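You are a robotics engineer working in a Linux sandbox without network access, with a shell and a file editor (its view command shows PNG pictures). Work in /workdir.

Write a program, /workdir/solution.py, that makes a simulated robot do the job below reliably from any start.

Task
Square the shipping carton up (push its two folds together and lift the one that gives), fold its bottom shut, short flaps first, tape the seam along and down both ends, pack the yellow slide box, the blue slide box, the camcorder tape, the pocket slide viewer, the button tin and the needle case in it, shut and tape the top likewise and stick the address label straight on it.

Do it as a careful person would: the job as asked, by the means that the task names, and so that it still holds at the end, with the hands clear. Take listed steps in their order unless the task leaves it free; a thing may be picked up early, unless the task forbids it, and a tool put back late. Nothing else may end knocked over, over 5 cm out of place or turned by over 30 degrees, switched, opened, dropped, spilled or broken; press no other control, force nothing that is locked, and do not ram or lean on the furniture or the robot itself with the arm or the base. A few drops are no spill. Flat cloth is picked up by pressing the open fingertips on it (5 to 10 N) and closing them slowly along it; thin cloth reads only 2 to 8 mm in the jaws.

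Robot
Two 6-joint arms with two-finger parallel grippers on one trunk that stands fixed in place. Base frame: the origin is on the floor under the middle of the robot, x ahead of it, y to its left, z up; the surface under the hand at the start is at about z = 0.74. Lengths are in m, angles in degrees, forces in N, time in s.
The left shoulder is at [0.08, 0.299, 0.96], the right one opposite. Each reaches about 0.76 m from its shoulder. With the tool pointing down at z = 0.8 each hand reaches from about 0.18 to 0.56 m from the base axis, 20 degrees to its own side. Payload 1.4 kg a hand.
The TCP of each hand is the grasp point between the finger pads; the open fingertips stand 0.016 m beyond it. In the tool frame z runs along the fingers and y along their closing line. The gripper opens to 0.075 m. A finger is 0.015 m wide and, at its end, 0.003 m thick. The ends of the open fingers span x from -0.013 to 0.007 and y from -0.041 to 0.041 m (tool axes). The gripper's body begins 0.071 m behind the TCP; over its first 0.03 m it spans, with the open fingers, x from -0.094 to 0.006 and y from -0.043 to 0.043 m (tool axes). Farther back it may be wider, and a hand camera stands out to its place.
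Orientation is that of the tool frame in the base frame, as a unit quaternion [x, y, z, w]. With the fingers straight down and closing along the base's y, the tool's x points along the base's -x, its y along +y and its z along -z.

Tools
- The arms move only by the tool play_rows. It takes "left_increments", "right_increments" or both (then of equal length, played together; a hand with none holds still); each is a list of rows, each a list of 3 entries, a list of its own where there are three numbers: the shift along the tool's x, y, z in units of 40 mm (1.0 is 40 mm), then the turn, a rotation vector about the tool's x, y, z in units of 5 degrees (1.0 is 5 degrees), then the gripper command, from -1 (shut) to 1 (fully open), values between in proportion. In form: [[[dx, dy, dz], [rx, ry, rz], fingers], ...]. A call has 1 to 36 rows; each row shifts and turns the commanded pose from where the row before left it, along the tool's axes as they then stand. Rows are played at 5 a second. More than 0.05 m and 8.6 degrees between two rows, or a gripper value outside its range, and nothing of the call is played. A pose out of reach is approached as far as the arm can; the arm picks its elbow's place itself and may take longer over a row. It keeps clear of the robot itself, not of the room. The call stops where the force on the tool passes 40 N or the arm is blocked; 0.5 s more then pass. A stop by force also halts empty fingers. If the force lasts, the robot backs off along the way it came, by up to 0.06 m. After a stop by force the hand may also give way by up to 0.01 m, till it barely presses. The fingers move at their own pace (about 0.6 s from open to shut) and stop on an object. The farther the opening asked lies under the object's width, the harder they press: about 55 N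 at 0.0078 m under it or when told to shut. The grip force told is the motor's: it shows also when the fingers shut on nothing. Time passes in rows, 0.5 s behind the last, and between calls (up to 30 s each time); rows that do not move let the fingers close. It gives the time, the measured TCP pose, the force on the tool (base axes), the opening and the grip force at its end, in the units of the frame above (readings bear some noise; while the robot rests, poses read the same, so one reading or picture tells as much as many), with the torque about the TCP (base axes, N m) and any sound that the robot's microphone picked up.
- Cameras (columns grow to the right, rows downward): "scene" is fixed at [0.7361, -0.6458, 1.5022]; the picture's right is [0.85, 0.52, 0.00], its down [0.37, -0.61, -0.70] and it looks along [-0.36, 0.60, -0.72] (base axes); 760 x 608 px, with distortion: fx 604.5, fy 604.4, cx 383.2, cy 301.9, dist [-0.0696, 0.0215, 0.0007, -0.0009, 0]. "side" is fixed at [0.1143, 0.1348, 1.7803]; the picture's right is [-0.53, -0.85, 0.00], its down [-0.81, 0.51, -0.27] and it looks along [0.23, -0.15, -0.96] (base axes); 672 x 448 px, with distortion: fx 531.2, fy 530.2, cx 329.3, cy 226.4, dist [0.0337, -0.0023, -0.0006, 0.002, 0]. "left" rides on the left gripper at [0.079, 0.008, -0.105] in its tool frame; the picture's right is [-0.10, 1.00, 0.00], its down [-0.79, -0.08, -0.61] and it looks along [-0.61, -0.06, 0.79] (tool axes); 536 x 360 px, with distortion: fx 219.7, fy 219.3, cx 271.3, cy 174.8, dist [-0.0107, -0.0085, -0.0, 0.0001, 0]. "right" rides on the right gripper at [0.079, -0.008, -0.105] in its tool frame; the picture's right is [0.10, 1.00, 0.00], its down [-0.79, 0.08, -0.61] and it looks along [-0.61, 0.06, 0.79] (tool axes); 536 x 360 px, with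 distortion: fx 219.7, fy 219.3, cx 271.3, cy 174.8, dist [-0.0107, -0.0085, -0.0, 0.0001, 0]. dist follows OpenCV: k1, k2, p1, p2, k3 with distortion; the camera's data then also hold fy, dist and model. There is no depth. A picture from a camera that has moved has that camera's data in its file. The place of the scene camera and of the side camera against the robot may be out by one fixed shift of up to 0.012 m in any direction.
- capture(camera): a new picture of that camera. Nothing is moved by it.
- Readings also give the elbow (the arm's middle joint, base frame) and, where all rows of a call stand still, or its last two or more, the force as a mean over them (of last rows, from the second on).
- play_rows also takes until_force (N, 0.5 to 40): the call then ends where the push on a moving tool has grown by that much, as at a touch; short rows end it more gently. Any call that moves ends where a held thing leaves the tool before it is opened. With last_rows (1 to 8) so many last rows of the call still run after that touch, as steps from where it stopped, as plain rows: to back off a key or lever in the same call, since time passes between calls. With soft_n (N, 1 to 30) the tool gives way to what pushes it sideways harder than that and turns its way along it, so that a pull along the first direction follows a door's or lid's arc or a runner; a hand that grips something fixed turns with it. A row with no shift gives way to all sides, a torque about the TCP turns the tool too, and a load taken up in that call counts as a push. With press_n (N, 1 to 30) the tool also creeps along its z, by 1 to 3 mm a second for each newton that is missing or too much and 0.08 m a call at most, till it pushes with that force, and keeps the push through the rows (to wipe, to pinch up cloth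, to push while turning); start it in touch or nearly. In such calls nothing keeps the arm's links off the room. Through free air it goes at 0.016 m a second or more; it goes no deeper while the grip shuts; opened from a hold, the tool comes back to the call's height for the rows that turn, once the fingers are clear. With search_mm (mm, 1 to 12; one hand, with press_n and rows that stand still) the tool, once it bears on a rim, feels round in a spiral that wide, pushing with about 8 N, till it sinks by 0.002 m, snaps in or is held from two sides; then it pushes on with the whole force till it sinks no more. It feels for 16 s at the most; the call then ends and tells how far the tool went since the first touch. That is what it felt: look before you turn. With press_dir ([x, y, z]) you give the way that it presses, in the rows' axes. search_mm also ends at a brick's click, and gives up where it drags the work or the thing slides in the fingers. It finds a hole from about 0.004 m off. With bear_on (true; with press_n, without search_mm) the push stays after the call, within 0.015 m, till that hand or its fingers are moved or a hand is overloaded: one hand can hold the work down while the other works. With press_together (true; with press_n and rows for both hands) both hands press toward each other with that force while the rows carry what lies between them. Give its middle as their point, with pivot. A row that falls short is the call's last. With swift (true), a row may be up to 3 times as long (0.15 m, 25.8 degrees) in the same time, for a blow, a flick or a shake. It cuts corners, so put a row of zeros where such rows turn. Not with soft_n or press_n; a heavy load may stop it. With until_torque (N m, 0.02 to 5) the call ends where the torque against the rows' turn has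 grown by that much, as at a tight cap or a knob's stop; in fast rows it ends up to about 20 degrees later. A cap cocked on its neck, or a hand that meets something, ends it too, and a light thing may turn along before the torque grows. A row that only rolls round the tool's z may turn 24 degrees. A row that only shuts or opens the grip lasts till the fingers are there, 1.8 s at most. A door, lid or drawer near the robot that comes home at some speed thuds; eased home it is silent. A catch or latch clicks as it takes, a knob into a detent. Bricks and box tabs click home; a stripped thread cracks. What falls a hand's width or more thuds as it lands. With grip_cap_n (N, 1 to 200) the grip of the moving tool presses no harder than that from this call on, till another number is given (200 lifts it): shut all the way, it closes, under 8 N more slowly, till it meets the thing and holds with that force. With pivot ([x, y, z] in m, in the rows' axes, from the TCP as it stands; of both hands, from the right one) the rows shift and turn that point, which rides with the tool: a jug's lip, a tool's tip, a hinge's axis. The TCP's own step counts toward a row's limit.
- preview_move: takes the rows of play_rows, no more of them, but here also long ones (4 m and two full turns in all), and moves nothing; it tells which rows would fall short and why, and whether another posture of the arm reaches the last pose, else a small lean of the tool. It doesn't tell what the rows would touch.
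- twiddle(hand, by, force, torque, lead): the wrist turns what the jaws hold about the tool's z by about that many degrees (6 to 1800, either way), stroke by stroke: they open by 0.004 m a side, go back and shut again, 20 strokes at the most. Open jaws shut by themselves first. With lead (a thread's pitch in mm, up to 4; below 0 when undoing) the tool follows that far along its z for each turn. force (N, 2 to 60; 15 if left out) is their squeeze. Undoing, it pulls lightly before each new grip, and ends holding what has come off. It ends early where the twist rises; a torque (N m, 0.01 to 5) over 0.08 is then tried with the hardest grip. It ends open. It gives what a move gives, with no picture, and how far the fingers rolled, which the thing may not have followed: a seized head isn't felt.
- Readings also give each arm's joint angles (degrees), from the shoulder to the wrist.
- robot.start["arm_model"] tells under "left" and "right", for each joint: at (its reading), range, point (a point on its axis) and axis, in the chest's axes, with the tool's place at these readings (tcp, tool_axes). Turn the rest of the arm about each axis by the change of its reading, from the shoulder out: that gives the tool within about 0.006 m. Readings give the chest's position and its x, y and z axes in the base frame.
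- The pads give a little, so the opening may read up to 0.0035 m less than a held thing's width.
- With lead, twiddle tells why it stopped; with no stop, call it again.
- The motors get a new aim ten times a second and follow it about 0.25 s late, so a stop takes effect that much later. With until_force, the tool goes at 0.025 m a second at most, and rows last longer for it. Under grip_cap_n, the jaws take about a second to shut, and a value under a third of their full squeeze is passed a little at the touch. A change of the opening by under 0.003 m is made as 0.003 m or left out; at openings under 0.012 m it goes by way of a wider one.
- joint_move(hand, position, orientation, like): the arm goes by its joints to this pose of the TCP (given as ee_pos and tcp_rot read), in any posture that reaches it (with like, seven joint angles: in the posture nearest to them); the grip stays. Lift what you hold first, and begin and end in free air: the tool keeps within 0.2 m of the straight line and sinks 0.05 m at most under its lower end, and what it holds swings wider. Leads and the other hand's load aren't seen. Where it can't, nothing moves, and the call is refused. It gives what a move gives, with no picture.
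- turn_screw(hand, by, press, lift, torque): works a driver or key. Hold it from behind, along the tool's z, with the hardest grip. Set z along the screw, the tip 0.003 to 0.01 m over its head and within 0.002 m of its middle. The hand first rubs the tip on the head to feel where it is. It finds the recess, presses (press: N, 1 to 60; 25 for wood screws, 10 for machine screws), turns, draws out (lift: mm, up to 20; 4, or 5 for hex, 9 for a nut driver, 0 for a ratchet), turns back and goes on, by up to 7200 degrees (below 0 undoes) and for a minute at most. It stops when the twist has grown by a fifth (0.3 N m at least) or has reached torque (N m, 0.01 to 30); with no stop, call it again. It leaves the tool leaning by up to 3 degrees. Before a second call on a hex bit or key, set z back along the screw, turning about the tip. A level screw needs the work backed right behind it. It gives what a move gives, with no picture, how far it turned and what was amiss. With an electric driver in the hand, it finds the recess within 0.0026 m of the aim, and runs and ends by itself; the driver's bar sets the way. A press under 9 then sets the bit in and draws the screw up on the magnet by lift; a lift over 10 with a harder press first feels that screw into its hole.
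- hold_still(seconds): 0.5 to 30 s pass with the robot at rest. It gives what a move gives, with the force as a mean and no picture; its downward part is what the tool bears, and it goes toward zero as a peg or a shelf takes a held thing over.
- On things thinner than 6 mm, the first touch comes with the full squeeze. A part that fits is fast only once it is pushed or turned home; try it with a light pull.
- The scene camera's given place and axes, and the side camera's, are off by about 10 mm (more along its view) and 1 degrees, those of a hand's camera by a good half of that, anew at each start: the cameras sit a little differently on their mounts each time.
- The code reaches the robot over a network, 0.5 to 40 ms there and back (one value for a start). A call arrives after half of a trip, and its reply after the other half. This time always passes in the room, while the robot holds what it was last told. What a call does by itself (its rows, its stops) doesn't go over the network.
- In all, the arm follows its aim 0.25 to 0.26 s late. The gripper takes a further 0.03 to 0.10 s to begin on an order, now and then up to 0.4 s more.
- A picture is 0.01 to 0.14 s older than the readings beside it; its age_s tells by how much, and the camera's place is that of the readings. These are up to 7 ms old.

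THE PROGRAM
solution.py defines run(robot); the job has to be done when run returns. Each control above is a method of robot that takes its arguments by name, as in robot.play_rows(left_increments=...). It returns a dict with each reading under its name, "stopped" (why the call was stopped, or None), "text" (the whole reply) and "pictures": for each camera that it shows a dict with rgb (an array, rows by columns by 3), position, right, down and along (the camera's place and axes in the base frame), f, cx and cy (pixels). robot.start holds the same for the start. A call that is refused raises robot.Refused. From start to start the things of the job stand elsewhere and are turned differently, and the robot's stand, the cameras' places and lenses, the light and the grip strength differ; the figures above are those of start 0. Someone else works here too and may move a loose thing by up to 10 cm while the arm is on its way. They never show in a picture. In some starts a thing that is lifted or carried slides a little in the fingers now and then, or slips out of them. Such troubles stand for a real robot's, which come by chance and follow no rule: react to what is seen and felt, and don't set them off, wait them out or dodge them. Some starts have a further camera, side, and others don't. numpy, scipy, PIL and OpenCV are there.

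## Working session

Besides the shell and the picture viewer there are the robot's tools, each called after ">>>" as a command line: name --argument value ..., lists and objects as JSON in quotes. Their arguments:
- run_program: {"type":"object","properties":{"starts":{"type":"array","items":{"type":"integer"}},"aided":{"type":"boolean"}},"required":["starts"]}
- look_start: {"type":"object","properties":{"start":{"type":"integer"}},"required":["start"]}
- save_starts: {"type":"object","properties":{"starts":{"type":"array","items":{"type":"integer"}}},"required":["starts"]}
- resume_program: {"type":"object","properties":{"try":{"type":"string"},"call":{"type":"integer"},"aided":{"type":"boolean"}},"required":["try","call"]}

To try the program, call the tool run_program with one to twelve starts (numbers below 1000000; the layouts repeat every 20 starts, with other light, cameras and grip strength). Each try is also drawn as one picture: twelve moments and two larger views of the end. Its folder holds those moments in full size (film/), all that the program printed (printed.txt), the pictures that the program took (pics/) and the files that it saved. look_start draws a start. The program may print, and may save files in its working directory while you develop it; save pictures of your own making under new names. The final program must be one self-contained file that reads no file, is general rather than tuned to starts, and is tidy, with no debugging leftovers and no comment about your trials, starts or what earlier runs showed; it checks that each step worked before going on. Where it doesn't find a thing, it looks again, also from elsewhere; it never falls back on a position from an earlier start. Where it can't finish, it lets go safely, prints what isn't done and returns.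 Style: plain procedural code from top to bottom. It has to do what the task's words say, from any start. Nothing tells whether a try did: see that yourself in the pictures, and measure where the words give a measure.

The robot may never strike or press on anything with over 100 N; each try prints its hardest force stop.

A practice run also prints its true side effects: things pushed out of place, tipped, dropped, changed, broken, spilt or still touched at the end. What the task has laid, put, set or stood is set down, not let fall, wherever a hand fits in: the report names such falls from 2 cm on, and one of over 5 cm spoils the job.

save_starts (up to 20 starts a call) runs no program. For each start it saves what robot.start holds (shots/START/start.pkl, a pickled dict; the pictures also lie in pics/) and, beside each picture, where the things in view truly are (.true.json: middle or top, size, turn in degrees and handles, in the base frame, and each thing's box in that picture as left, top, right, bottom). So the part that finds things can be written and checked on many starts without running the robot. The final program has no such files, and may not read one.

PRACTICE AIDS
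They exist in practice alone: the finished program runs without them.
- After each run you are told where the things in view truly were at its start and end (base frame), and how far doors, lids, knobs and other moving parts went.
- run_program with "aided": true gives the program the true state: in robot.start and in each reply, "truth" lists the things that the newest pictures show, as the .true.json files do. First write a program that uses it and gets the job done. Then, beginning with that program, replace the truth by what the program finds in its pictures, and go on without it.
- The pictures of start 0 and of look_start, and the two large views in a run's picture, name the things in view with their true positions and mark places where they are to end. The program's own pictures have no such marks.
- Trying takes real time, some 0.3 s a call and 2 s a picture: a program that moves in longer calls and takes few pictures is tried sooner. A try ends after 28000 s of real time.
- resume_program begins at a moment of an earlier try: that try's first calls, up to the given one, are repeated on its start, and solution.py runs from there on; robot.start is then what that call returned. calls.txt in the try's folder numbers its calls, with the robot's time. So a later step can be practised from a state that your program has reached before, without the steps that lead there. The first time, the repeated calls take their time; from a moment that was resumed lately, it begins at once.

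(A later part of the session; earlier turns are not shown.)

```bash
cd /workdir && cat src/arm.py
```

```text
# ---------------------------------------------------------------- moving the arms

MASSES = (0.12, 1.3, 0.85, 0.46, 0.37, 0.7)
FLEX = vec(0.05, 0.068, 0.02, 0.21, 0.18, 0.2)
PLAY = vec(0, 0.2, 0.17, 0.13, 0.12, 0)
DRAG = vec(0.57, 0.065, 0.04, 0.03, 0.14, 0.11)
FRICTION = vec(0.25, 0.6, 0.7, 0.55, 0.4, 0.4)
STIFFNESS = vec(80, 80, 80, 10, 10, 10)
OPEN, SHUT = 1.0, -1.0
S = {}


class Failed(Exception):
    pass


def require(fact, trouble):
    if not fact:
        raise Failed(trouble)


def reading(reply, hand):
    return frame(reply[hand + '_ee_pos'], Rot.from_quat(reply[hand + '_tcp_rot']).as_matrix())


def begin(robot):
    S.update(robot=robot, reply=robot.start, mount={}, things={}, solids={}, carried={}, adrift=set())
    S['command'] = {h: reading(robot.start, h) for h in HANDS}
    S['goal'] = {h: reading(robot.start, h) for h in HANDS}
    S['grip'] = {h: OPEN for h in HANDS}
    S['push'] = {h: np.zeros(3) for h in HANDS}
    S['contact'] = {h: vec(0, 0, 0.016) for h in HANDS}
    S['load'] = {h: (np.zeros(3), np.zeros(3)) for h in HANDS}
    for key in ('offset', 'lead', 'way'):
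        S[key] = {h: np.zeros(6) for h in HANDS}


def droop(hand, q):
    """How far the links give under their own weight, unseen by the motors."""
    T, P, A = chain(hand, q)
    middles = np.array([P[1], (P[1] + P[2]) / 2, (P[2] + P[3]) / 2, P[3] * 0.25 + P[4] * 0.75,
                        P[4] + 0.035 * T[:3, 2], P[4] + 0.08 * T[:3, 2]])
    arms = np.array([np.array(MASSES[j:]) @ (middles[j:] - P[j]) for j in range(6)])
    torque = (np.cross(arms, -9.81 * Z) * A).sum(1)
    return FLEX * torque + PLAY * np.tanh(torque / 0.1)


def link_angles(hand):
    """The joint angles behind the gears, but for the encoders' offsets."""
    q = (joints_of(S['reply'], hand) + joints_for(hand, reading(S['reply'], hand))) / 2
    if abs(q - joints_of(S['reply'], hand)).max() > 0.3:
        q = joints_of(S['reply'], hand)
    behind = q - joints_for(hand, S['command'][hand])
    trail = np.clip(behind, -1.5 * FRICTION, 1.5 * FRICTION)
    return q + droop(hand, q) + DRAG * trail + FLEX * STIFFNESS * np.radians(behind - trail)


def pose(hand):
    return forward(hand, link_angles(hand) + S['offset'][hand])


def width(hand):
    return S['reply'][hand + '_width']


def opening(metres):
    return float(np.clip(metres / 0.0375 - 1, -1, 1))


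def between(A, B, share):
    return frame(A[:3, 3] + share * (B[:3, 3] - A[:3, 3]), A[:3, :3] @ turn(rotvec(A[:3, :3].T @ B[:3, :3]), share))


def distance(A, B):
    return np.linalg.norm(A[:3, 3] - B[:3, 3]), np.linalg.norm(rotvec(A[:3, :3].T @ B[:3, :3]))


def play(steps, **options):
    """Send steps of commanded poses and grips as rows, and carry on past those that fall short."""
    hands = list(steps[0])
    while steps:
        rows, last = [], {h: (S['command'][h], None) for h in hands}
        for step in steps:
            far, angle = np.max([distance(last[h][0], step[h][0]) for h in hands], 0)
            parts = int(max(far / 0.049, angle / 8.5)) + 1
            rows += [{h: (between(last[h][0], step[h][0], (k + 1) / parts), step[h][1]) for h in hands} for k in range(parts)]
            last = step
        increments = {h + '_increments': [] for h in hands}
        for h in hands:
            for A, (B, grip) in zip([S['command'][h]] + [row[h][0] for row in rows], [row[h] for row in rows[:36]]):
                by = inverse(A) @ B
                increments[h + '_increments'].append([(by[:3, 3] / 0.04).tolist(), (rotvec(by[:3, :3]) / 5).tolist(), grip])
        S['reply'] = S['robot'].play_rows(**increments, **options)
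        short = re.search(r'(left|right) hand out of reach\D*(\d+).*?short by ([\d.]+) m', S['reply']['text'])
        played, stopped = int(short[2]) if short else 36, S['reply']['stopped']
        steps = rows[played:]
        for h in hands:
            S['command'][h], S['grip'][h] = rows[:played][-1][h]
            if stopped:
                anchor(h)
        if stopped:
            return stopped
        if short:
            hand, by = short[1], float(short[3])
            S['command'][hand] = shifted(S['command'][hand], by * unit((reading(S['reply'], hand) - S['command'][hand])[:3, 3]))
            S['adrift'].add(hand)
            require(by < 0.06, f'the {hand} arm is at the end of its reach')
    return None


def anchor(hand):
    """Note that the robot has made the measured pose its commanded one."""
    S['command'][hand], S['lead'][hand], S['way'][hand] = reading(S['reply'], hand), np.zeros(6), np.zeros(6)
    S['goal'][hand], S['push'][hand] = pose(hand), np.zeros(3)
    S['adrift'].discard(hand)


def regain(hand):
    """After a row that fell short, the commanded pose is only roughly known until a joint move sets it."""
    T = reading(S['reply'], hand)
    try:
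        S['reply'] = S['robot'].joint_move(hand=hand, position=T[:3, 3].tolist(), like=S['reply'][hand + '_joint angles'],
                                           orientation=Rot.from_matrix(T[:3, :3]).as_quat().tolist())
    except S['robot'].Refused:
        return
    anchor(hand)


def give(hand, q, force, at):
    """The degrees by which the joints' aims must lead for the hand to push with the force at a point of the tool."""
    T, P, A = chain(hand, q)
    return (np.cross(apply(T, at) - P, force) * A).sum(1) * (np.degrees(1 / STIFFNESS) + FLEX)


def move(paths, speed=0.2, spin=36.0, grip=None, push=None, wait=0, least=1, **options):
    """Take the hands together through their lists of true poses."""
    paths = {h: [p] if isinstance(p, np.ndarray) and p.ndim == 2 else list(p) for h, p in paths.items()}
    legs = max(len(p) for p in paths.values())
    paths = {h: [S['goal'][h]] + p + p[-1:] * (legs - len(p)) for h, p in paths.items()}
    steps, last = [], {h: joints_for(h, S['goal'][h]) for h in paths}
    push = {h: np.asarray((push or {}).get(h, np.zeros(3)), float) for h in paths}
    for leg in range(legs):
        far, angle = np.max([distance(p[leg], p[leg + 1]) for p in paths.values()], 0)
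        count = int(max(least, np.ceil(5 * far / speed - 0.05), np.ceil(5 * angle / spin - 0.05)))
        for i in range(count):
            steps.append({})
            for h, p in paths.items():
                q = joints_for(h, between(p[leg], p[leg + 1], (i + 1) / count))
                if np.any(q < LIMITS[:, 0] - 8) or np.any(q > LIMITS[:, 1] + 8) or q[2] < -76:
                    raise Failed(f'the {h} arm cannot reach a pose on its way (joints {q.round()})')
                S['way'][h] = np.clip(S['way'][h] + (q - last[h]) / 0.4, -1, 1)
                force = S['push'][h] + (push[h] - S['push'][h]) * (leg + (i + 1) / count) / legs
                motor = (q - S['offset'][h] - droop(h, q) + S['lead'][h] + FRICTION * S['way'][h]
                         + give(h, q, force, S['contact'][h]) + give(h, q, *S['load'][h]))
                last[h], motor = q, np.clip(motor, LIMITS[:, 0] + 0.5, LIMITS[:, 1] - 0.5)
                steps[-1][h] = forward(h, motor), (grip or {}).get(h, S['grip'][h])
    for h, p in paths.items():
        S['goal'][h], S['push'][h] = p[-1], push[h]
    stopped = play(steps + steps[-1:] * wait, **options)
    if stopped and 'left the tool' in stopped and not S['carried']:
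        return move({h: p[-1] for h, p in paths.items()}, speed, spin, grip, push, wait, least, **options)
    return stopped


def settle(hands, within=0.0015, tries=5):
    """Take out what the soft joints fall short of the goal."""
    for _ in range(tries):
        short = {h: S['goal'][h][:3, 3] - pose(h)[:3, 3] for h in hands}
        off = [h for h in hands if np.any(abs(short[h]) > within)]
        if not off:
            return
        for h in off:
            beyond = shifted(S['goal'][h], np.clip(short[h], -0.008, 0.008))
            S['lead'][h] = S['lead'][h] + joints_for(h, beyond) - joints_for(h, S['goal'][h])
        move({h: S['goal'][h] for h in off})


def force_for(hand, lead):
    """The force at the hand's point of contact that comes of the joints' aims leading by these degrees."""
    T, P, A = chain(hand, joints_for(hand, pose(hand)))
    unit_leads = np.cross(A, apply(T, S['contact'][hand]) - P) * (np.degrees(1 / STIFFNESS) + FLEX)[:, None]
    return np.linalg.lstsq(unit_leads / FRICTION[:, None], lead / FRICTION, rcond=None)[0]


def pushing(hand):
    """The force with which the hand pushes, by how far its joints trail their aims."""
    q = joints_for(hand, reading(S['reply'], hand))
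    return force_for(hand, joints_for(hand, S['command'][hand]) - q - give(hand, q, *S['load'][hand]))


def track(paths, most=16.0, **options):
    """Take the hands pose by pose against a resistance, each time making up for what they fell short."""
    paths = {h: [p] if isinstance(p, np.ndarray) and p.ndim == 2 else list(p) for h, p in paths.items()}
    for k in range(max(len(p) for p in paths.values())):
        stopped = move({h: p[min(k, len(p) - 1)] for h, p in paths.items()}, **options)
        if stopped:
            return stopped
        for h in paths:
            pressed = S['push'][h] / (np.linalg.norm(S['push'][h]) + 1e-9)
            beyond = apply(pose(h), S['contact'][h]) - apply(S['goal'][h], S['contact'][h])
            wanted = shifted(S['goal'][h], pressed * np.clip(pressed @ beyond, -0.012, 0.006))
            lead = S['lead'][h] + 0.9 * (joints_for(h, wanted) - joints_for(h, pose(h)))
            S['lead'][h] = lead * min(1, most / (np.linalg.norm(force_for(h, lead)) + 1e-9))
    return None


def go(hand, path, grip=None, exact=False, **options):
    stopped = move({hand: path}, grip=None if grip is None else {hand: grip}, **options)
    if exact and not stopped:
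        settle([hand])
    return stopped


def fingers(hand, grip, **options):
    return play([{hand: (S['command'][hand], grip)}] * 2, **options)


def relax(hand):
    S['lead'][hand] = np.zeros(6)


def shifted(T, *by):
    return frame(T[:3, 3] + np.ravel(by), T[:3, :3])


def tip(point, R, at=(0, 0, 0.016)):
    """The pose that has the fingertips, or another spot of the tool, at the point."""
    return frame(np.asarray(point) - R @ at, R)


def swing(goals, grip=None, **options):
    """Go through free air by the joints' shortest way."""
    paths = {}
    for h, T in goals.items():
        a, b = joints_for(h, S['goal'][h]), joints_for(h, T)
        paths[h] = a, b
    count = int(max(abs(b - a).max() for a, b in paths.values()) / 14) + 1
    return move({h: [forward(h, q) for q in np.linspace(a, b, count + 1)[1:]] for h, (a, b) in paths.items()},
                grip=grip, **options)


# ---------------------------------------------------------------- keeping clear

PARK = {h: frame([0.27, 0.30 * SIDE[h], 1.07], aim(0, 25)) for h in HANDS}
STAND = [(frame([0, 0, 0.77]), (0.165, 0.42, 0.075)), (frame([0, 0, 1.1]), (0.035, 0.035, 0.4)),
         (frame([0.5, 0, 0.649]), (0.5, 1, 0.1))]


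def balls(hand, q, gap):
    """Middles and radii of balls that stand for the arm, its hand with the jaws so far apart, and its load."""
    T, P, A = chain(hand, q)
    tool = [(x, s * (gap / 2 + y), z, r) for x, y, z, r in (
        (0, 0, 0.011, 0.005), (-0.004, 0.002, -0.004, 0.008), (-0.008, 0.004, -0.022, 0.012),
        (-0.006, 0.012, -0.052, 0.015), (-0.03, 0.008, -0.045, 0.014), (-0.056, 0.012, -0.06, 0.015)) for s in (-1, 1)]
    tool += [(x, y, -0.086, 0.019) for x in (-0.01, -0.044, -0.078) for y in (-0.03, 0, 0.03)]
    tool += [(0.079, 0.008 * SIDE[hand], -0.11, 0.021), (0.045, 0, -0.12, 0.01), (0.015, 0, -0.13, 0.01),
             (-0.044, 0, -0.125, 0.033), *S['carried'].get(hand, ())]
    tool = np.array(tool)
    elbow, wrist, middle, up = P[..., 2, :], P[..., 3, :], P[..., 4, :], A[..., 4, :]
    arm = np.stack([*np.linspace(elbow, wrist, 7), (P[..., 1, :] + elbow) / 2, middle, middle + 0.06 * up,
                    (wrist + middle) / 2 + 0.035 * up], -2)
    tips = tool[:, :3] @ np.swapaxes(T[..., :3, :3], -1, -2) + T[..., None, :3, 3]
    return np.concatenate([tips, arm], -2), np.r_[tool[:, 3], np.full(11, 0.038)]


def apart(first, second):
    (a, ra), (b, rb) = first, second
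    squares = (a * a).sum(-1)[..., None] + (b * b).sum(-1)[..., None, :] - 2 * a @ np.swapaxes(b, -1, -2)
    return (np.sqrt(abs(squares)) - ra[:, None] - rb).min((-1, -2))


def room(spheres, solids, skip=0):
    """How far the balls, but for the first few, are from the boxes (frame, half sizes)."""
    least = np.ones(spheres[0].shape[:-2])
    for T, half in solids:
        out = abs((spheres[0] - T[:3, 3]) @ T[:3, :3]) - half
        gaps = np.linalg.norm(np.maximum(out, 0), axis=-1) + np.minimum(out.max(-1), 0) - spheres[1]
        least = np.minimum(least, gaps[..., skip:].min(-1))
    return least


def travel(hand, goal, grip=None, speed=0.22, spin=40.0):
    """Go to the goal by the joints, as high and far round as it takes to keep clear."""
    if hand in S['adrift']:
        regain(hand)
    mate = HANDS[hand == 'left']
    other = balls(mate, joints_for(mate, S['goal'][mate]), width(mate))
    gap = max(width(hand), 0 if grip is None else (grip + 1) * 0.0375)
    a, b = joints_for(hand, S['goal'][hand]), joints_for(hand, goal)

    def raised(q, by):
        return np.clip(q + by * vec(0, -0.7, -0.3, 0.6, 0, 0), LIMITS[:, 0] + 4, LIMITS[:, 1] - 4) if by else q

    def cost(p, q):
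        far = abs((q - p) * vec(1, 1, 1, 0.6, 0.5, 0.3)).max()
        swept = balls(hand, np.linspace(p, q, int(far / 2) + 2), gap)
        free = np.minimum(apart(swept, other), room(swept, STAND + list(S['solids'].values())))
        return far * (1 + np.mean((np.maximum(0.03 - free, 0) / 0.01) ** 3)) + 2

    nodes = [a, b] + [raised(q, by) for q in (a, b, (a + b) / 2) for by in (8, 20, 36)] + [joints_for(hand, PARK[hand])]
    routes, done = {0: (0.0, [0])}, set()
    while 1 not in done:
        i = min(routes.keys() - done, key=routes.get)
        done.add(i)
        for j in set(range(len(nodes))) - done if i != 1 else ():
            routes[j] = min(routes.get(j, (np.inf, [])), (routes[i][0] + cost(nodes[i], nodes[j]), routes[i][1] + [j]))
    route = [nodes[i] for i in routes[1][1]]
    relax(hand)
    return go(hand, [forward(hand, k) for p, q in zip(route, route[1:])
                     for k in np.linspace(p, q, int(abs(q - p).max() / 14) + 2)[1:]], grip, speed=speed, spin=spin)


def shortage(share):
    return 3 * np.maximum(1 - share, 0) ** 2


def merit(hand, paths, solids, gap=0.0):
    """What each of many paths (path, step, 4, 4) is worth by the reach and the room that it leaves."""
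    swept = balls(hand, joints_for(hand, paths), gap)
    free = np.minimum(room(swept, solids), room(swept, STAND, 6)).min(1)
    return -shortage(margin(hand, paths).min(1) / 12) - shortage((free + 0.004) / 0.012)
```

```bash
cd /workdir && sed -n 1,300p src/job.py
```

```text
# ---------------------------------------------------------------- small moves

def drawn_back(T, by):
    return T @ frame([0, 0, -by])


def height(hand):
    return apply(pose(hand), S['contact'][hand])[2]


def hover(hand, name, above, grip):
    """Go over the thing, and follow it if it has been moved meanwhile."""
    for _ in range(4):
        before = S['things'][name]
        travel(hand, above(before), grip)
        there = S['goal'][hand]
        if distance(before, find(name, hand))[0] < 0.02 and distance(there, S['goal'][hand])[0] < 0.01:
            del S['solids'][name]
            return S['things'][name]
    raise Failed(f'the {name} cannot be made out')


def take_flap(hand, before, hold):
    S['contact'][hand] = np.zeros(3)
    travel(hand, before, opening(0.04))
    go(hand, hold, speed=0.08, exact=True)
    fingers(hand, SHUT)
    note('take')  #D
    require(0.0008 < width(hand) < 0.008, 'the hand did not get hold of a flap')


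def let_go(hand, *way, gap=0.03):
    fingers(hand, opening(gap))
    relax(hand)
    go(hand, list(way) or drawn_back(S['goal'][hand], 0.06), speed=0.12)


# ---------------------------------------------------------------- squaring the carton up

def press_down(hand, T, force):
    go(hand, T, speed=0.03)
    go(hand, T, push={hand: -force * Z}, least=3)
    return height(hand)


def lift_fold(flat, sweep):
    """Pin the lower wall by the strip of its flap that shows, push the right fold toward it and lift that fold."""
    S['contact'] = {'left': vec(0.006, 0.003, 0.016), 'right': vec(0, -0.0375, 0.016)}
    floor = dict.fromkeys(HANDS, BOARD)
    slant = turn(X, -np.interp(flat[1, 3], [-0.1, 0.08], [48, 25])) @ aim(0, -8)

    def pin(x, z):
        return flat @ tip([x, -0.012, floor['left'] + z], slant, S['contact']['left'])

    def pad(y, z, lean):
        return flat @ tip([0.111, y, floor['right'] + z], turn(X, lean) @ aim(), S['contact']['right'])

    travel('left', pin(0.143, 0.035), SHUT)
    travel('right', pad(-0.266, 0.07, 8), OPEN)
    first, flat = flat, find_flat(flat)
    if distance(first, flat)[0] > 0.015:
        return flat
    settle(HANDS, 0.002)
    go('right', pad(-0.267, 0.02, 8), speed=0.1, exact=True)
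    floor['right'] = press_down('right', pad(-0.267, 0, 9), 4)
    floor['left'] = press_down('left', pin(0.143, 0), 16)
    go('left', pin(0.143, 0), least=2)
    for x in (0.141, 0.137, 0.132, 0.127, 0.122, 0.118, 0.115):
        track({'left': pin(x, sweep)})
        print('sweep', x, apply(inverse(flat) @ pose('left'), S['contact']['left']) - floor['left'] * Z)  #D
    rise = press_down('left', pin(0.113, 0.002), 16) - floor['left']
    print('rise', round(rise, 4), apply(inverse(flat) @ pose('left'), S['contact']['left']), floor)  #D
    for y in (-0.258, -0.252, -0.247, -0.243, -0.241, -0.24, -0.24, -0.24):
        track({'right': pad(y, 0.002, 17)}, most=7)
        if pushing('right')[1] > 4:
            break
    note('pin', 'left', 'scene')  #D
    if rise < 0.0055 and pushing('right')[1] > 3:
        relax('right')
        arc = [(a, -0.107 - 0.147 * np.cos(np.radians(a)), 0.147 * np.sin(np.radians(a)) - 0.003)
               for a in (2, 6, 12, 20, 30, 40, 50, 58)]
        for a, y, z in arc:
            move({'left': S['goal']['left'], 'right': pad(y, z, min(28, 15 + a))}, speed=0.05, least=3,
                 push={'left': [-1, -5, -16], 'right': [0, 5 if a < 3 else 7, 0]})
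        note('lifted', 'scene')  #D
        move({'left': S['goal']['left'], 'right': [pad(y - 0.006, z, 28) for _, y, z in arc[:2:-1]]}, speed=0.06,
             push={'left': [0, 0, -16]})
    relax('right')
    go('right', [shifted(S['goal']['right'], 0, -0.018, 0.004), pad(-0.275, 0.11, 10)], speed=0.1)
    go('left', S['goal']['left'], least=3)
    relax('left')
    go('left', [pin(0.125, 0.02), pin(0.125, 0.09)], speed=0.1)
    raise_frame(BOARD - 0.001 - min(np.mean(list(floor.values())), floor['left'] + 0.001))
    return flat


def square_up(flat):
    """Open the flat carton into a tube that lies on its front wall."""
    S['skew'] = -88
    for sweep in (0.0075, 0.0075, 0.009, 0.0065, 0.008):
        flat = find_flat(lift_fold(flat, sweep))
        if S['skew'] > -80:
            mark('open')  #D
            return push_folds(flat)
    raise Failed('the flat carton would not open')


def push_folds(flat):
    """Push the two folds together and past square, so that the creases keep the tube open."""
    S['contact'] = dict.fromkeys(HANDS, TIP)
    away = vec(0.07, -np.clip(flat[1, 3], 0.08, 0.145))

    def both(a, slack=0.0):
        share = 1 if S['skew'] > -60 else np.clip((a - 35) / 55, 0, 1)
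        x, y = away * share
        c, s = np.cos(np.radians(a)), np.sin(np.radians(a))
        out, up = max(0.15 * c, 0.128 * c), min(0.15 * s - 0.016, 0.128 * s)
        low, lean = np.interp(a, [25, 50], [0.002, 0.005]), 54 if S['skew'] > -60 else np.interp(a, [40, 120], [10, 54])
        return {'left': flat @ tip([x, y + 0.116 + slack / 2, BOARD + low], turn(X, -lean) @ aim(0, 8 * share)),
                'right': flat @ tip([x, y - 0.118 - out - slack, BOARD + up],
                                    turn(X, np.interp(a, [15, 60], [8, 0])) @ aim(0, 15 * share))}

    beside = {hand: shifted(both(15)[hand], 0, 0.008 * SIDE[hand], 0.001) for hand in HANDS}
    move({hand: shifted(beside[hand], 0, 0, 0.08) for hand in HANDS}, grip=dict.fromkeys(HANDS, SHUT))
    settle(HANDS, 0.002)
    move(beside, speed=0.08)
    note('beside', 'scene')  #D
    set_carton(flat @ frame([*away, ON_SIDE], LYING))
    for angles, seconds in (((25, 35, 50, 65, 85, 105, 131), 6), ((65, 85, 105, 134), 20), ((65, 85, 105, 137), 30)):
        for a in angles:
            move(both(a), speed=0.07, push={'left': [0, -3.5, -2 * (a < 40)], 'right': [0, 3.5, -a / 50]}, least=3)
        S['reply'] = S['robot'].hold_still(seconds=seconds)
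        note('over', 'scene')  #D
        S['skew'] = -5
        move({hand: [both(a, 0.004)[hand] for a in range(125, 50, -10)] for hand in HANDS}, speed=0.06)
        find_carton({}, 'right', doubt=10)
        if S['skew'] > -11:
            break
    move({'left': [shifted(S['goal']['left'], 0, 0.015, 0.03), shifted(S['goal']['left'], 0, 0.04, 0.16)],
          'right': shifted(S['goal']['right'], 0, -0.08, 0.07)}, speed=0.15)
    find_carton({}, *HANDS)
    require(abs(S['skew']) < 18, 'the carton did not stay square')


def stand_up(goal):
    """Take the lying carton by its upper flap and stand it on its far end."""
    aside = crease('back', S['skew']) @ inverse(HINGES['back'])
    C = S['carton'] @ aside
    hold, edge = frame([0.01, WIDE, 0.105], aim(0, 45)), apply(C, [0, -WIDE, BOARD - goal[2, 3]])

    def tipped(a):
        return frame(edge, turn(C[:3, 0], -a)) @ frame(-edge) @ C

    first = frame((C @ hold)[:3, 3], (tipped(26) @ hold)[:3, :3])
    S['contact']['left'] = np.zeros(3)
    S['solids']['carton'] = (C @ frame([-0.02, 0, 0]), (0.13, WIDE, HIGH + FLAP))
    before = shifted(first, C[:3, :3] @ vec(-0.025, 0, 0.04))
    travel('right', PARK['right'])
    travel('left', shifted(before, 0.01, 0, 0.065), opening(0.07))
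    go('left', [shifted(before, 0, 0, 0.045), before, first], speed=0.06)
    go('left', tipped(26) @ hold, opening(0.008), speed=0.08)
    fingers('left', SHUT)
    note('tipped', 'scene', 'left')  #D
    require(0.0008 < width('left') < 0.008, 'the hand did not get hold of the lying carton')
    halfway = frame([*(C[:2, 3] + goal[:2, 3]) / 2, tipped(60)[2, 3] + 0.01], tipped(60)[:3, :3])
    go('left', [halfway @ hold, shifted(goal, 0, 0, 0.02) @ hold], speed=0.1, spin=30, exact=True)
    go('left', shifted(goal, 0, 0, -0.001) @ hold, speed=0.03)
    let_go('left')
    set_carton(goal @ inverse(aside))


def turn_over():
    """Pinch the carton's ends near its front wall, so that it swings onto its back as it is lifted."""
    C = S['carton']
    S['contact'] = dict.fromkeys(HANDS, TIP)
    slant = {'left': aim(30, 50, -45), 'right': aim(125, 58, 40)}

    def pinch(T, out=0.0):
        return {h: T @ tip([-SIDE[h] * (0.116 + out), 0, 0], slant[h]) for h in HANDS}

    def carry(T, force=7, **options):
        move(pinch(T), push={h: force * SIDE[h] * T[:3, 0] for h in HANDS}, **options)

    axle = C @ frame([0, -0.052, -0.012])
    down = placed(0.39, S['bay'], ON_SIDE + 0.052, -85)
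    for hand in HANDS:
        travel(hand, shifted(pinch(axle, 0.035)[hand], 0, 0, 0.02), SHUT)
    move(pinch(axle, 0.01), speed=0.08)
    settle(HANDS, 0.002)
    carry(axle, least=4)
    note('pinched', 'scene')  #D
    carry(shifted(between(axle, down, 0.3), -0.015, 0, 0.088), speed=0.08)
    note('hung', 'scene')  #D
    carry(shifted(down, -0.02, 0, 0.04), speed=0.08)
    carry(shifted(down, 0, 0, -0.002), speed=0.05)
    note('laid', 'scene')  #D
    carry(down, 0, least=3)
    move({h: [pinch(down, 0.03)[h], shifted(pinch(down, 0.05)[h], 0, 0, 0.06)] for h in HANDS}, speed=0.1)
    set_carton(down @ frame([0, 0, -0.052], turn(X, 90)) @ frame([0, 0, -0.012]))


# ---------------------------------------------------------------- folding the flaps

def fold_short(hand, R, along, most):
    """Fold the short flap on the hand's side well in, while the other hand holds the front flap."""
    mate = HANDS[hand == 'left']
    S['contact'][hand] = TIP

    def on(a, out=0.004):
        point = [np.interp(a, [40, 110], [along, along / 2]), -out, 0.057]
        return tip(apply(flap(hand, a), point), S['carton'][:3, :3] @ R)

    travel(hand, shifted(on(0, 0.045), 0, 0, 0.01), SHUT)
    go(hand, on(0, 0.025), speed=0.08, exact=True)
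    a, force = -20, 2.5
    for _ in range(14):
        push = force * flap(hand, a + 15)[:3, 1]
        move({hand: on(min(a + 22, most)), mate: S['goal'][mate]}, push={hand: push, mate: push * [-1, -1, 0] - 2 * Z},
             speed=0.07, least=2)
        _, inward, up = apply(inverse(flap(hand)) @ pose(hand), TIP)
        a, before = angle_of(inward, up) + 4, a
        note(f'{hand} a{a:.0f} r{np.hypot(inward, up) * 1000:.0f} F{force}', *['scene'] * (a < before + 12 or a > most - 10 or before < 15 < a).item())  #D
        if a > most - 10 or np.hypot(inward, up) > 0.085:
            break
        force = min(force + 2, 11) if a < before + 12 else max(force - 1.5, 5.5)
    S['reply'] = S['robot'].hold_still(seconds=3)
    back = [on(0.8 * a, 0.006), on(0.5 * a, 0.008), shifted(on(0.37 * a, 0.01), 0, 0, 0.045)]
    move({hand: back, mate: S['goal'][mate]}, speed=0.1)
    return a > most - 10


def end_of(name, a):
    """The left hand's hold on the end of a long flap."""
    way = 1 if name == 'front' else -1
    return flap(name, a) @ frame([-0.092 * way, 0, 0.052], aim(90 - 90 * way, 67 if name == 'front' else 55))


def fold_shorts(near):
    hold = frame([-0.05, 0, 0.057], aim(0, 45))
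    take_flap('left', drawn_back(flap('front') @ hold, 0.06), flap('front') @ hold)
    set_carton(near)
    go('left', flap('front') @ hold, speed=0.06)
    find_carton({}, 'right')
    require(any(fold_short('right', aim(90, 6), along, 108) for along in (-0.056, -0.06, -0.05)), 'the right flap jams')
    find_carton({'right': 58}, 'right')
    hold = flap('front', -5) @ frame([0.085, 0, 0.048], aim(180, 10))
    beside = shifted(hold, S['carton'][:3, :3] @ vec(0.06, 0, 0.015))
    take_flap('right', beside, hold)
    let_go('left')
    require(any(fold_short('left', aim(-10, 40, -15), along, 102) for along in (0.03, 0.04)), 'the left flap jams')
    find_carton({'left': 58, 'right': 58}, 'left')
    take_flap('left', drawn_back(end_of('front', 0), 0.06), end_of('front', 0))
    let_go('right', beside)


def start_long(far):
    """The right hand lies along both short flaps, or the first long one would jam on their edges."""
    def iron(z):
        return S['carton'] @ tip([-0.058, 0.017, z], aim(180, 40, 180), [-0.007, 0, 0.016])

    find_carton({'left': 58, 'right': 58}, 'right')
    S['contact']['right'] = vec(-0.05, 0, -0.027)
    travel('right', iron(0.135), SHUT)
    go('right', iron(0.088), speed=0.08, exact=True)
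    go('right', iron(0.042), push={'right': -4 * Z}, speed=0.05)
    note('iron', 'scene', 'left')  #D
    bend('front', (14, 28, 46), 5)
    relax('right')
    go('right', [iron(0.075), S['carton'] @ tip([-0.04, 0.02, 0.15], aim(155, 45, 160))], speed=0.1)
    set_carton(far)
    go('left', end_of('front', 46), push={'left': -2 * Z}, speed=0.06)


def bend(name, angles, force):
    """Fold the long flap that the left hand holds, bearing down so that the carton does not tip."""
    go('left', [end_of(name, a) for a in angles], push={'left': -force * Z}, spin=25)
    note(f'{name}{angles[-1]}', 'scene')  #D


def fold_long():
    """The right fingertips keep the front flap down on the short ones while the back flap is folded over them."""
    def on_front(a, out=0.004):
        return tip(apply(flap('front', a), [0.04, -out, 0.057]), S['carton'][:3, :3] @ aim(90, 35))

    S['contact']['right'] = TIP
    travel('right', on_front(46, 0.05))
    find_carton({'left': 88, 'right': 88, 'front': 44}, 'right')
    bend('front', (46,), 7)
    bend('front', (58, 72), 8)
    go('right', shifted(on_front(70), 0, 0, 0.012), speed=0.08, exact=True)
    go('right', on_front(70), speed=0.04)
    move({'left': S['goal']['left'], 'right': on_front(78)}, push={'right': -13 * Z}, least=5)
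    note('shared', 'scene')  #D
    let_go('left', gap=0.018)
    note('alone', 'scene')  #D
    go('right', on_front(90, 0.002), push={'right': -15 * Z}, speed=0.02)
    find_carton({'left': 90, 'right': 90, 'front': 84}, 'left')
    take_flap('left', drawn_back(end_of('back', 0), 0.06), end_of('back', 0))
```

```bash
cd /workdir && sed -n 300,580p src/job.py; cat exp/j1.py
```

```text
    take_flap('left', drawn_back(end_of('back', 0), 0.06), end_of('back', 0))
    bend('back', (14, 28, 46), 6)
    bend('back', (58, 72), 8)
    S['reply'] = S['robot'].hold_still(seconds=6)
    bend('back', (55, 40), 0)
    let_go('left', gap=0.025)
    go('right', [on_front(65), on_front(55, 0.02)], speed=0.08)
    S['contact']['left'] = TIP
    set_carton(S['carton'], 0.11)
    travel('right', PARK['right'])
    travel('left', on_seam(0.13), OPEN)
    find_carton({'left': 88, 'right': 88, 'front': 50, 'back': 40}, *HANDS)
    go('left', on_seam(0.1), speed=0.08, exact=True)
    go('left', on_seam(0.082), speed=0.04)
    go('left', on_seam(0.049), push={'left': -22 * Z}, speed=0.02)
    note('seam', 'scene')  #D
    find_carton(dict.fromkeys(HINGES, 90), *HANDS)


def on_seam(z):
    """The open left hand with a finger over each long flap."""
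    return S['carton'] @ tip([-0.075, 0, z], aim(0, 22))


# ---------------------------------------------------------------- taping

def take_gun(hold):
    G = hover('right', 'tape gun', lambda G: shifted(G @ hold, 0, 0, 0.09), opening(0.056))
    go('right', shifted(G @ hold, 0, 0, 0.012), speed=0.08, exact=True)
    go('right', G @ hold, speed=0.03)
    fingers('right', SHUT)
    require(0.016 < width('right') < 0.026, 'the hand did not get hold of the tape gun')
    hold_gun(hold)
    go('right', shifted(G @ hold, 0, 0, 0.04), speed=0.08)
    return G


def hold_gun(hold):
    S['gun hold'] = hold
    S['load']['right'] = 5 * Z, apply(inverse(hold), [0.02, 0, 0])
    S['contact']['right'] = apply(inverse(hold), ROLLER)
    S['carried']['right'] = np.c_[apply(inverse(hold), GUN_BALLS[:, :3]), GUN_BALLS[:, 3]]


def lay_gun(G):
    hold = G @ S['gun hold']
    go('right', [shifted(hold, 0, 0, 0.04), shifted(hold, 0, 0, 0.01)], speed=0.1)
    S['load']['right'] = np.zeros(3), np.zeros(3)
    go('right', hold, speed=0.03)
    del S['carried']['right']
    let_go('right', shifted(hold, 0, 0, 0.08), gap=0.05)
    set_thing('tape gun', G)


def shift_gun(goal):
    """Move the gun over the table, turning it where it lay at first, clear of the label."""
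    G = take_gun(TURNING_GRIP)
    aside = S['gun aside']
    go('right', placed(aside[0, 3], S['gun home'][1, 3], G[2, 3] + 0.04, heading(aside)) @ TURNING_GRIP, speed=0.12)
    lay_gun(goal)


def tape_seam():
    """One strip: up the right end, along the seam and down the left end, where the blade cuts it."""
    def gun(x, z, dip):
        R = turn(Y, dip) @ turn(X, 90)
        return S['carton'] @ frame(vec(x, 0, z) - R @ ROLLER, R) @ S['gun hold']

    def roll(steps, force):
        for step in steps:
            track({'right': gun(*step)}, push={'right': S['carton'][:3, :3] @ force}, speed=0.06, most=6)
            rolled(step)  #D

    shut = dict.fromkeys(HINGES, 90)
    set_carton(S['carton'], HIGH)
    G = take_gun(TAPING_GRIP)
    go('right', shifted(G @ TAPING_GRIP, 0, 0, 0.15), speed=0.12)
    swing({'right': gun(0.19, 0.04, 105)}, speed=0.15, spin=30)
    hold_gun(find_gun_in_hand())
    find_carton(shut, 'left', 'right')
    go('right', gun(0.138, 0, 106), speed=0.08, exact=True)
    mark('gun')  #D
    roll([(0.124, z, 108) for z in (-0.002, 0.008, 0.02, 0.032, 0.042)], -6 * X)
    roll([(0.123, 0.052, 108)], -2 * X)
    roll([(0.119, 0.064, 105), (0.112, 0.066, 105)], 0 * X)
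    roll([(x, 0.062, 100) for x in (0.108, 0.098, 0.088, 0.072, 0.055, 0.035)], -5 * Z)
    note('cells', 'scene')  #D

    # The tape now keeps the flaps shut, and the left hand holds the carton from beside the seam.
    edge = S['carton'] @ tip([-0.06, 0.052, 0.05], aim(-50, 48, -40))
    go('left', on_seam(0.05), least=3)
    go('left', [on_seam(0.075), shifted(edge, 0, 0, 0.025)], SHUT, speed=0.1, exact=True)
    go('left', edge, push={'left': -4 * Z}, speed=0.05)
    go('left', edge, push={'left': -18 * Z}, least=4)
    note('edge', 'scene')  #D
    roll([(x, 0.062, np.interp(x, [-0.06, 0.035], [35, 100])) for x in np.linspace(0.02, -0.104, 9)], -5 * Z)
    roll([(-0.117, 0.063, 35), (-0.127, 0.054, 35), (-0.128, 0.043, 35)], 0 * X)
    roll([(-0.124, 0.038, 34)], 2.5 * X)
    roll([(-0.124, z, 33) for z in (0.036, 0.038, 0.03, 0.02, 0.01, 0.002)], 6 * X)
    note('wall2', 'scene')  #D
    roll([(-0.124, 0.002, dip) for dip in (42, 50, 58)], 6 * X)
    relax('right')
    go('right', gun(-0.15, 0.004, 40), speed=0.06)
    go('left', edge, least=4)
    go('left', shifted(edge, 0, 0, 0.04), speed=0.1)
    mark('taped')  #D
    travel('left', PARK['left'], OPEN)
    go('right', [gun(-0.15, 0.1, 40), gun(0.02, 0.1, 90), gun(0.19, 0.1, 105)], speed=0.15)
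    swing({'right': shifted(S['gun aside'] @ S['gun hold'], 0, 0, 0.15)}, speed=0.15, spin=30)
    hold_gun(find_gun_in_hand())
    lay_gun(S['gun aside'])
    find_carton(shut, 'right')


# ---------------------------------------------------------------- packing

def corners(name):
    return BULK[name][1] * [(x, y, z) for x in (-1, 1) for y in (-1, 1) for z in (-1, 1)]


def lower(hand, T, by):
    """Go down to the pose from so far above it, and tell whether nothing was met on the way."""
    for z in np.linspace(by, 0, int(by / 0.011) + 2)[1:]:
        stopped = go(hand, shifted(T, 0, 0, z), speed=0.05)
        if stopped or (pose(hand)[2, 3] > T[2, 3] + z + 0.006 and pushing(hand)[2] < -6):
            note(f'met at {z}')  #D
            return z < 0.001
    return True


def best_hold(name, G):
    """The left hand's hold on a thing that leaves most reach and room, and suits its place in the carton."""
    size, _, lean, _ = GOODS[name]
    step = {'button tin': 15, 'pocket slide viewer': 90}.get(name, 180)
    point = [0.022 if step == 180 else 0.006, 0, 0.004 - size[2] / 2]
    ways = [(yaw, more, side) for yaw in range(0, 360, step) for more in (-20, -10, 0, 10, 20) for side in (-14, -7, 0, 7, 14)]
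    holds = np.array([placed(0, 0, 0.0006 * abs(side), yaw) @ tip(point, turn(X, side) @ aim(0, lean + more))
                      for yaw, more, side in ways])
    paths = np.stack([shifted(G, 0, 0, z) @ holds for z in (0, 0.025, 0.06)], 1)
    others = [solid for other, solid in S['solids'].items() if other != name]
    return holds[np.argmax(merit('left', paths, others, size[1] + 0.018) - np.square(ways) @ [0, 0.003, 0.004])]


def pick(name):
    size = GOODS[name][0]
    S['contact']['left'] = TIP
    for _ in range(4):
        G = hover('left', name, lambda G: shifted(G @ best_hold(name, G), 0, 0, 0.06), opening(size[1] + 0.024))
        hold = best_hold(name, G)
        go('left', shifted(G @ hold, 0, 0, size[2] + 0.006), speed=0.08, exact=True)
        if lower('left', G @ hold, size[2] + 0.006):
            fingers('left', SHUT, grip_cap_n=25)
            note('pick', 'left')  #D
            if size[1] - 0.009 < width('left') < size[1] + 0.009:
                hold = inverse(G) @ pose('left')
                S['carried']['left'] = np.c_[apply(inverse(hold), 0.7 * corners(name)), np.full(8, 0.014)]
                go('left', shifted(S['goal']['left'], 0, 0, 0.05), speed=0.1)
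                return hold
        let_go('left', shifted(S['goal']['left'], 0, 0, 0.05), gap=0.075)
    raise Failed(f'the hand did not get hold of the {name}')


def release(*way):
    del S['carried']['left']
    fingers('left', opening(width('left') + 0.009), grip_cap_n=200)
    relax('left')
    go('left', way, speed=0.1)


def holding():
    return width('left') > 0.012


def clear_bench(flat):
    """Set goods that lie close to the carton's left fold farther off."""
    border = max(0.125, S['bay'] + 0.14 - flat[1, 3])
    for name in GOODS:
        x, y, _ = apply(inverse(flat) @ S['things'][name], corners(name)).T
        if y.min() > max(border, 0.15 * (x.min() < 0.03 and x.max() > -0.03)):
            continue
        hold, G = pick(name), S['things'][name]
        spots = frame(apply(flat, grid(-0.05, 0.17, border + 0.06, 0.33, LEVELS[name] + 0.002, 0.01).reshape(-1, 3)), G[:3, :3])
        others = list(S['solids'].values())
        free = room(balls('left', joints_for('left', spots @ hold), width('left') + 0.02), others)
        T = spots[np.argmax(merit('left', np.stack([spots, frame(0.045 * Z) @ spots], 1) @ hold, others) + 60 * np.minimum(free, 0.04))] @ hold
        go('left', shifted(T, 0, 0, 0.045), speed=0.12, exact=True)
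        lower('left', T, 0.045)
        release(shifted(T, 0, 0, 0.07))
        find(name, 'left')


def stow(name, hold):
    """Lower the thing between the upright flaps onto its place, the hand leaning clear of the long walls."""
    _, row, lean, below = GOODS[name]

    def inside(z, lean, share):
        x = np.interp(lean, [5, 20, 36], [0.012, 0.035, 0.06])
        return frame([x, 0.032 * row * share, z], turn(X, 14 * row * share) @ aim(0, lean))

    floor = 0.011 - HIGH + (GOODS[below][0][2] if below else 0)
    depth = floor - apply(inside(0, lean, 1) @ inverse(hold), corners(name))[:, 2].min()
    way = [inside(0.165, max(lean, 22), 0.3), inside(0.1, max(lean, 16), 0.7), inside(max(0.035, depth + 0.02), lean, 1)]
    travel('left', S['carton'] @ way[0])
    if not holding():
        release(S['carton'] @ way[0])
        return False
    find_carton({}, 'left')
    way = [S['carton'] @ T for T in way]
    go('left', way, speed=0.1, exact=True)
    T = S['carton'] @ inside(depth, lean, 1)
    lower('left', T, way[-1][2, 3] - T[2, 3])
    note('stow', 'left', 'scene')  #D
    release(*way[::-1])
    return True


def pack():
    for name in GOODS:
        for _ in range(3):
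            if stow(name, pick(name)) or np.all(abs(apply(inverse(S['carton']), find(name, 'left')[:3, 3])) < (LONG, WIDE, 1)):
                break
        else:
            raise Failed(f'the {name} keeps slipping out of the hand')
        S['solids'].pop(name, None)
        mark(name.split()[0])  #D


# ---------------------------------------------------------------- labelling

def label_pinch(x, z, tilt, slant=-42):
    """The right hand with its jaws above and below the label's near end, in the label's axes."""
    return tip([x, -0.006, z], turn(Y, tilt) @ turn(Z, slant) @ aim(0, 90, 90))


def take_label():
    S['contact']['right'] = TIP
    L = hover('right', 'address label', lambda L: L @ label_pinch(-0.07, 0.02, 48), opening(0.04))
    go('right', [L @ label_pinch(-0.066, -0.002, 46), L @ label_pinch(-0.04, -0.002, 45)], speed=0.05, exact=True)
    note('label', 'right', 'scene')  #D
    go('right', L @ label_pinch(-0.038, 0.014, 45), opening(0.01), speed=0.04)
    fingers('right', SHUT)
    note('pinched', 'right', 'scene')  #D
    go('right', [L @ label_pinch(-0.025, 0.06, 48), L @ label_pinch(0.01, 0.13, 48)], speed=0.05)
    note('peeled', 'right', 'scene')  #D
    set_thing('address label', L)


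def stick_label():
    """Lay the hanging label on from its far end, and hold it down while the fingers come off its glue."""
    take_label()
    ahead = placed(0.005, 0, HIGH + 0.003, 180)
    travel('right', S['carton'] @ ahead @ label_pinch(-0.02, 0.12, 40))
    find_carton(dict.fromkeys(HINGES, 90), 'right')
    top = S['carton'] @ ahead
    go('right', top @ label_pinch(-0.018, 0.095, 35), speed=0.06, exact=True)
    note('over', 'right', 'scene')  #D
    go('right', [top @ label_pinch(x, z, 35) for x, z in ((-0.018, 0.068), (-0.03, 0.045), (-0.038, 0.02), (-0.039, 0.012))],
       speed=0.04)
    note('laid', 'right', 'scene')  #D
    S['contact']['left'] = TIP
    thumb = S['carton'] @ tip([-0.015, 0, HIGH + 0.002], aim(0, 35))
    travel('left', shifted(thumb, 0, 0, 0.04), SHUT)
    press_down('left', thumb, 12)
    go('right', top @ label_pinch(-0.04, 0.02, 35), opening(0.012), speed=0.03)
    go('right', [top @ label_pinch(-0.085, 0.02, 35), top @ label_pinch(-0.09, 0.06, 50)], speed=0.04)
    note('out', 'right', 'scene')  #D
    go('right', top @ label_pinch(-0.04, 0.05, 60), SHUT, speed=0.08)
    press_down('right', top @ label_pinch(-0.04, 0, 60), 8)
    note('pressed', 'scene')  #D
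    move({hand: S['goal'][hand] for hand in HANDS}, least=3)
    move({hand: shifted(S['goal'][hand], 0, 0, 0.06) for hand in HANDS}, speed=0.1)
    note('stuck', 'scene', 'left')  #D
def s_cal():
    pics=survey(); pickle.dump(pics,open('survey.pkl','wb')); print(calibrate(pics)); t=time.process_time()
    S['flat']=flat=find_all(pics); cx,cy=flat[:2,3]; S['turned']=0; print('cpu',time.process_time()-t)
    S['gun home']=S['things']['tape gun']
    S['solids']['wall']=(frame([0.3,cy+0.65,1]),(1,0.1,1))
    S['bay']=max(-0.065,cy-0.225); y=S['bay']-0.315
    S['gun aside']=placed(0.255,y,0.778,angle_of(y+0.255,0.2)+98)
def s_clear(): clear_bench(S['flat'])
def s_tube(): square_up(S['flat'])
def s_stood():
    stand_up(placed(0.35,max(S['bay'],S['gun home'][1,3]+0.24),ON_FLAPS,-62))
def s_aside():
    shift_gun(S['gun aside']); find_carton({},'left','right')
def s_shorts(): fold_shorts(placed(0.34,S['bay'],ON_FLAPS,-62))
def s_started(): start_long(placed(0.43,S['bay']-0.01,ON_FLAPS,-46))
def s_folded(): fold_long()
def s_taped(): tape_seam()
def s_lying(): turn_over(); S['turned']=1; S['skew']=0; find_carton({},'left','right')
def s_upright(): stand_up(placed(0.325,S['bay'],ON_BOTTOM,-58)); find_carton({},'left')
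def s_packed(): pack()
def s_shorts2(): find_carton({},'left'); fold_shorts(placed(0.37,S['bay'],ON_BOTTOM,-62))
def s_started2(): start_long(placed(0.435,-0.05,ON_BOTTOM,-51))
def s_folded2(): fold_long()
def s_taped2(): tape_seam()
def s_label(): stick_label()
def s_home(): travel('left',PARK['left']); shift_gun(S['gun home']); travel('right',PARK['right'])
def run(robot):
    st=start(robot); names=[n[2:] for n in globals() if n.startswith('s_')]
    try:
        for n in names[names.index(st)+1 if st else 0:names.index(LAST)+1]:
            globals()['s_'+n](); check(n)
    except Failed as e:
        import traceback; say('FAILED',n,e); print(traceback.format_exc()); note('failed','scene','left','right')
```

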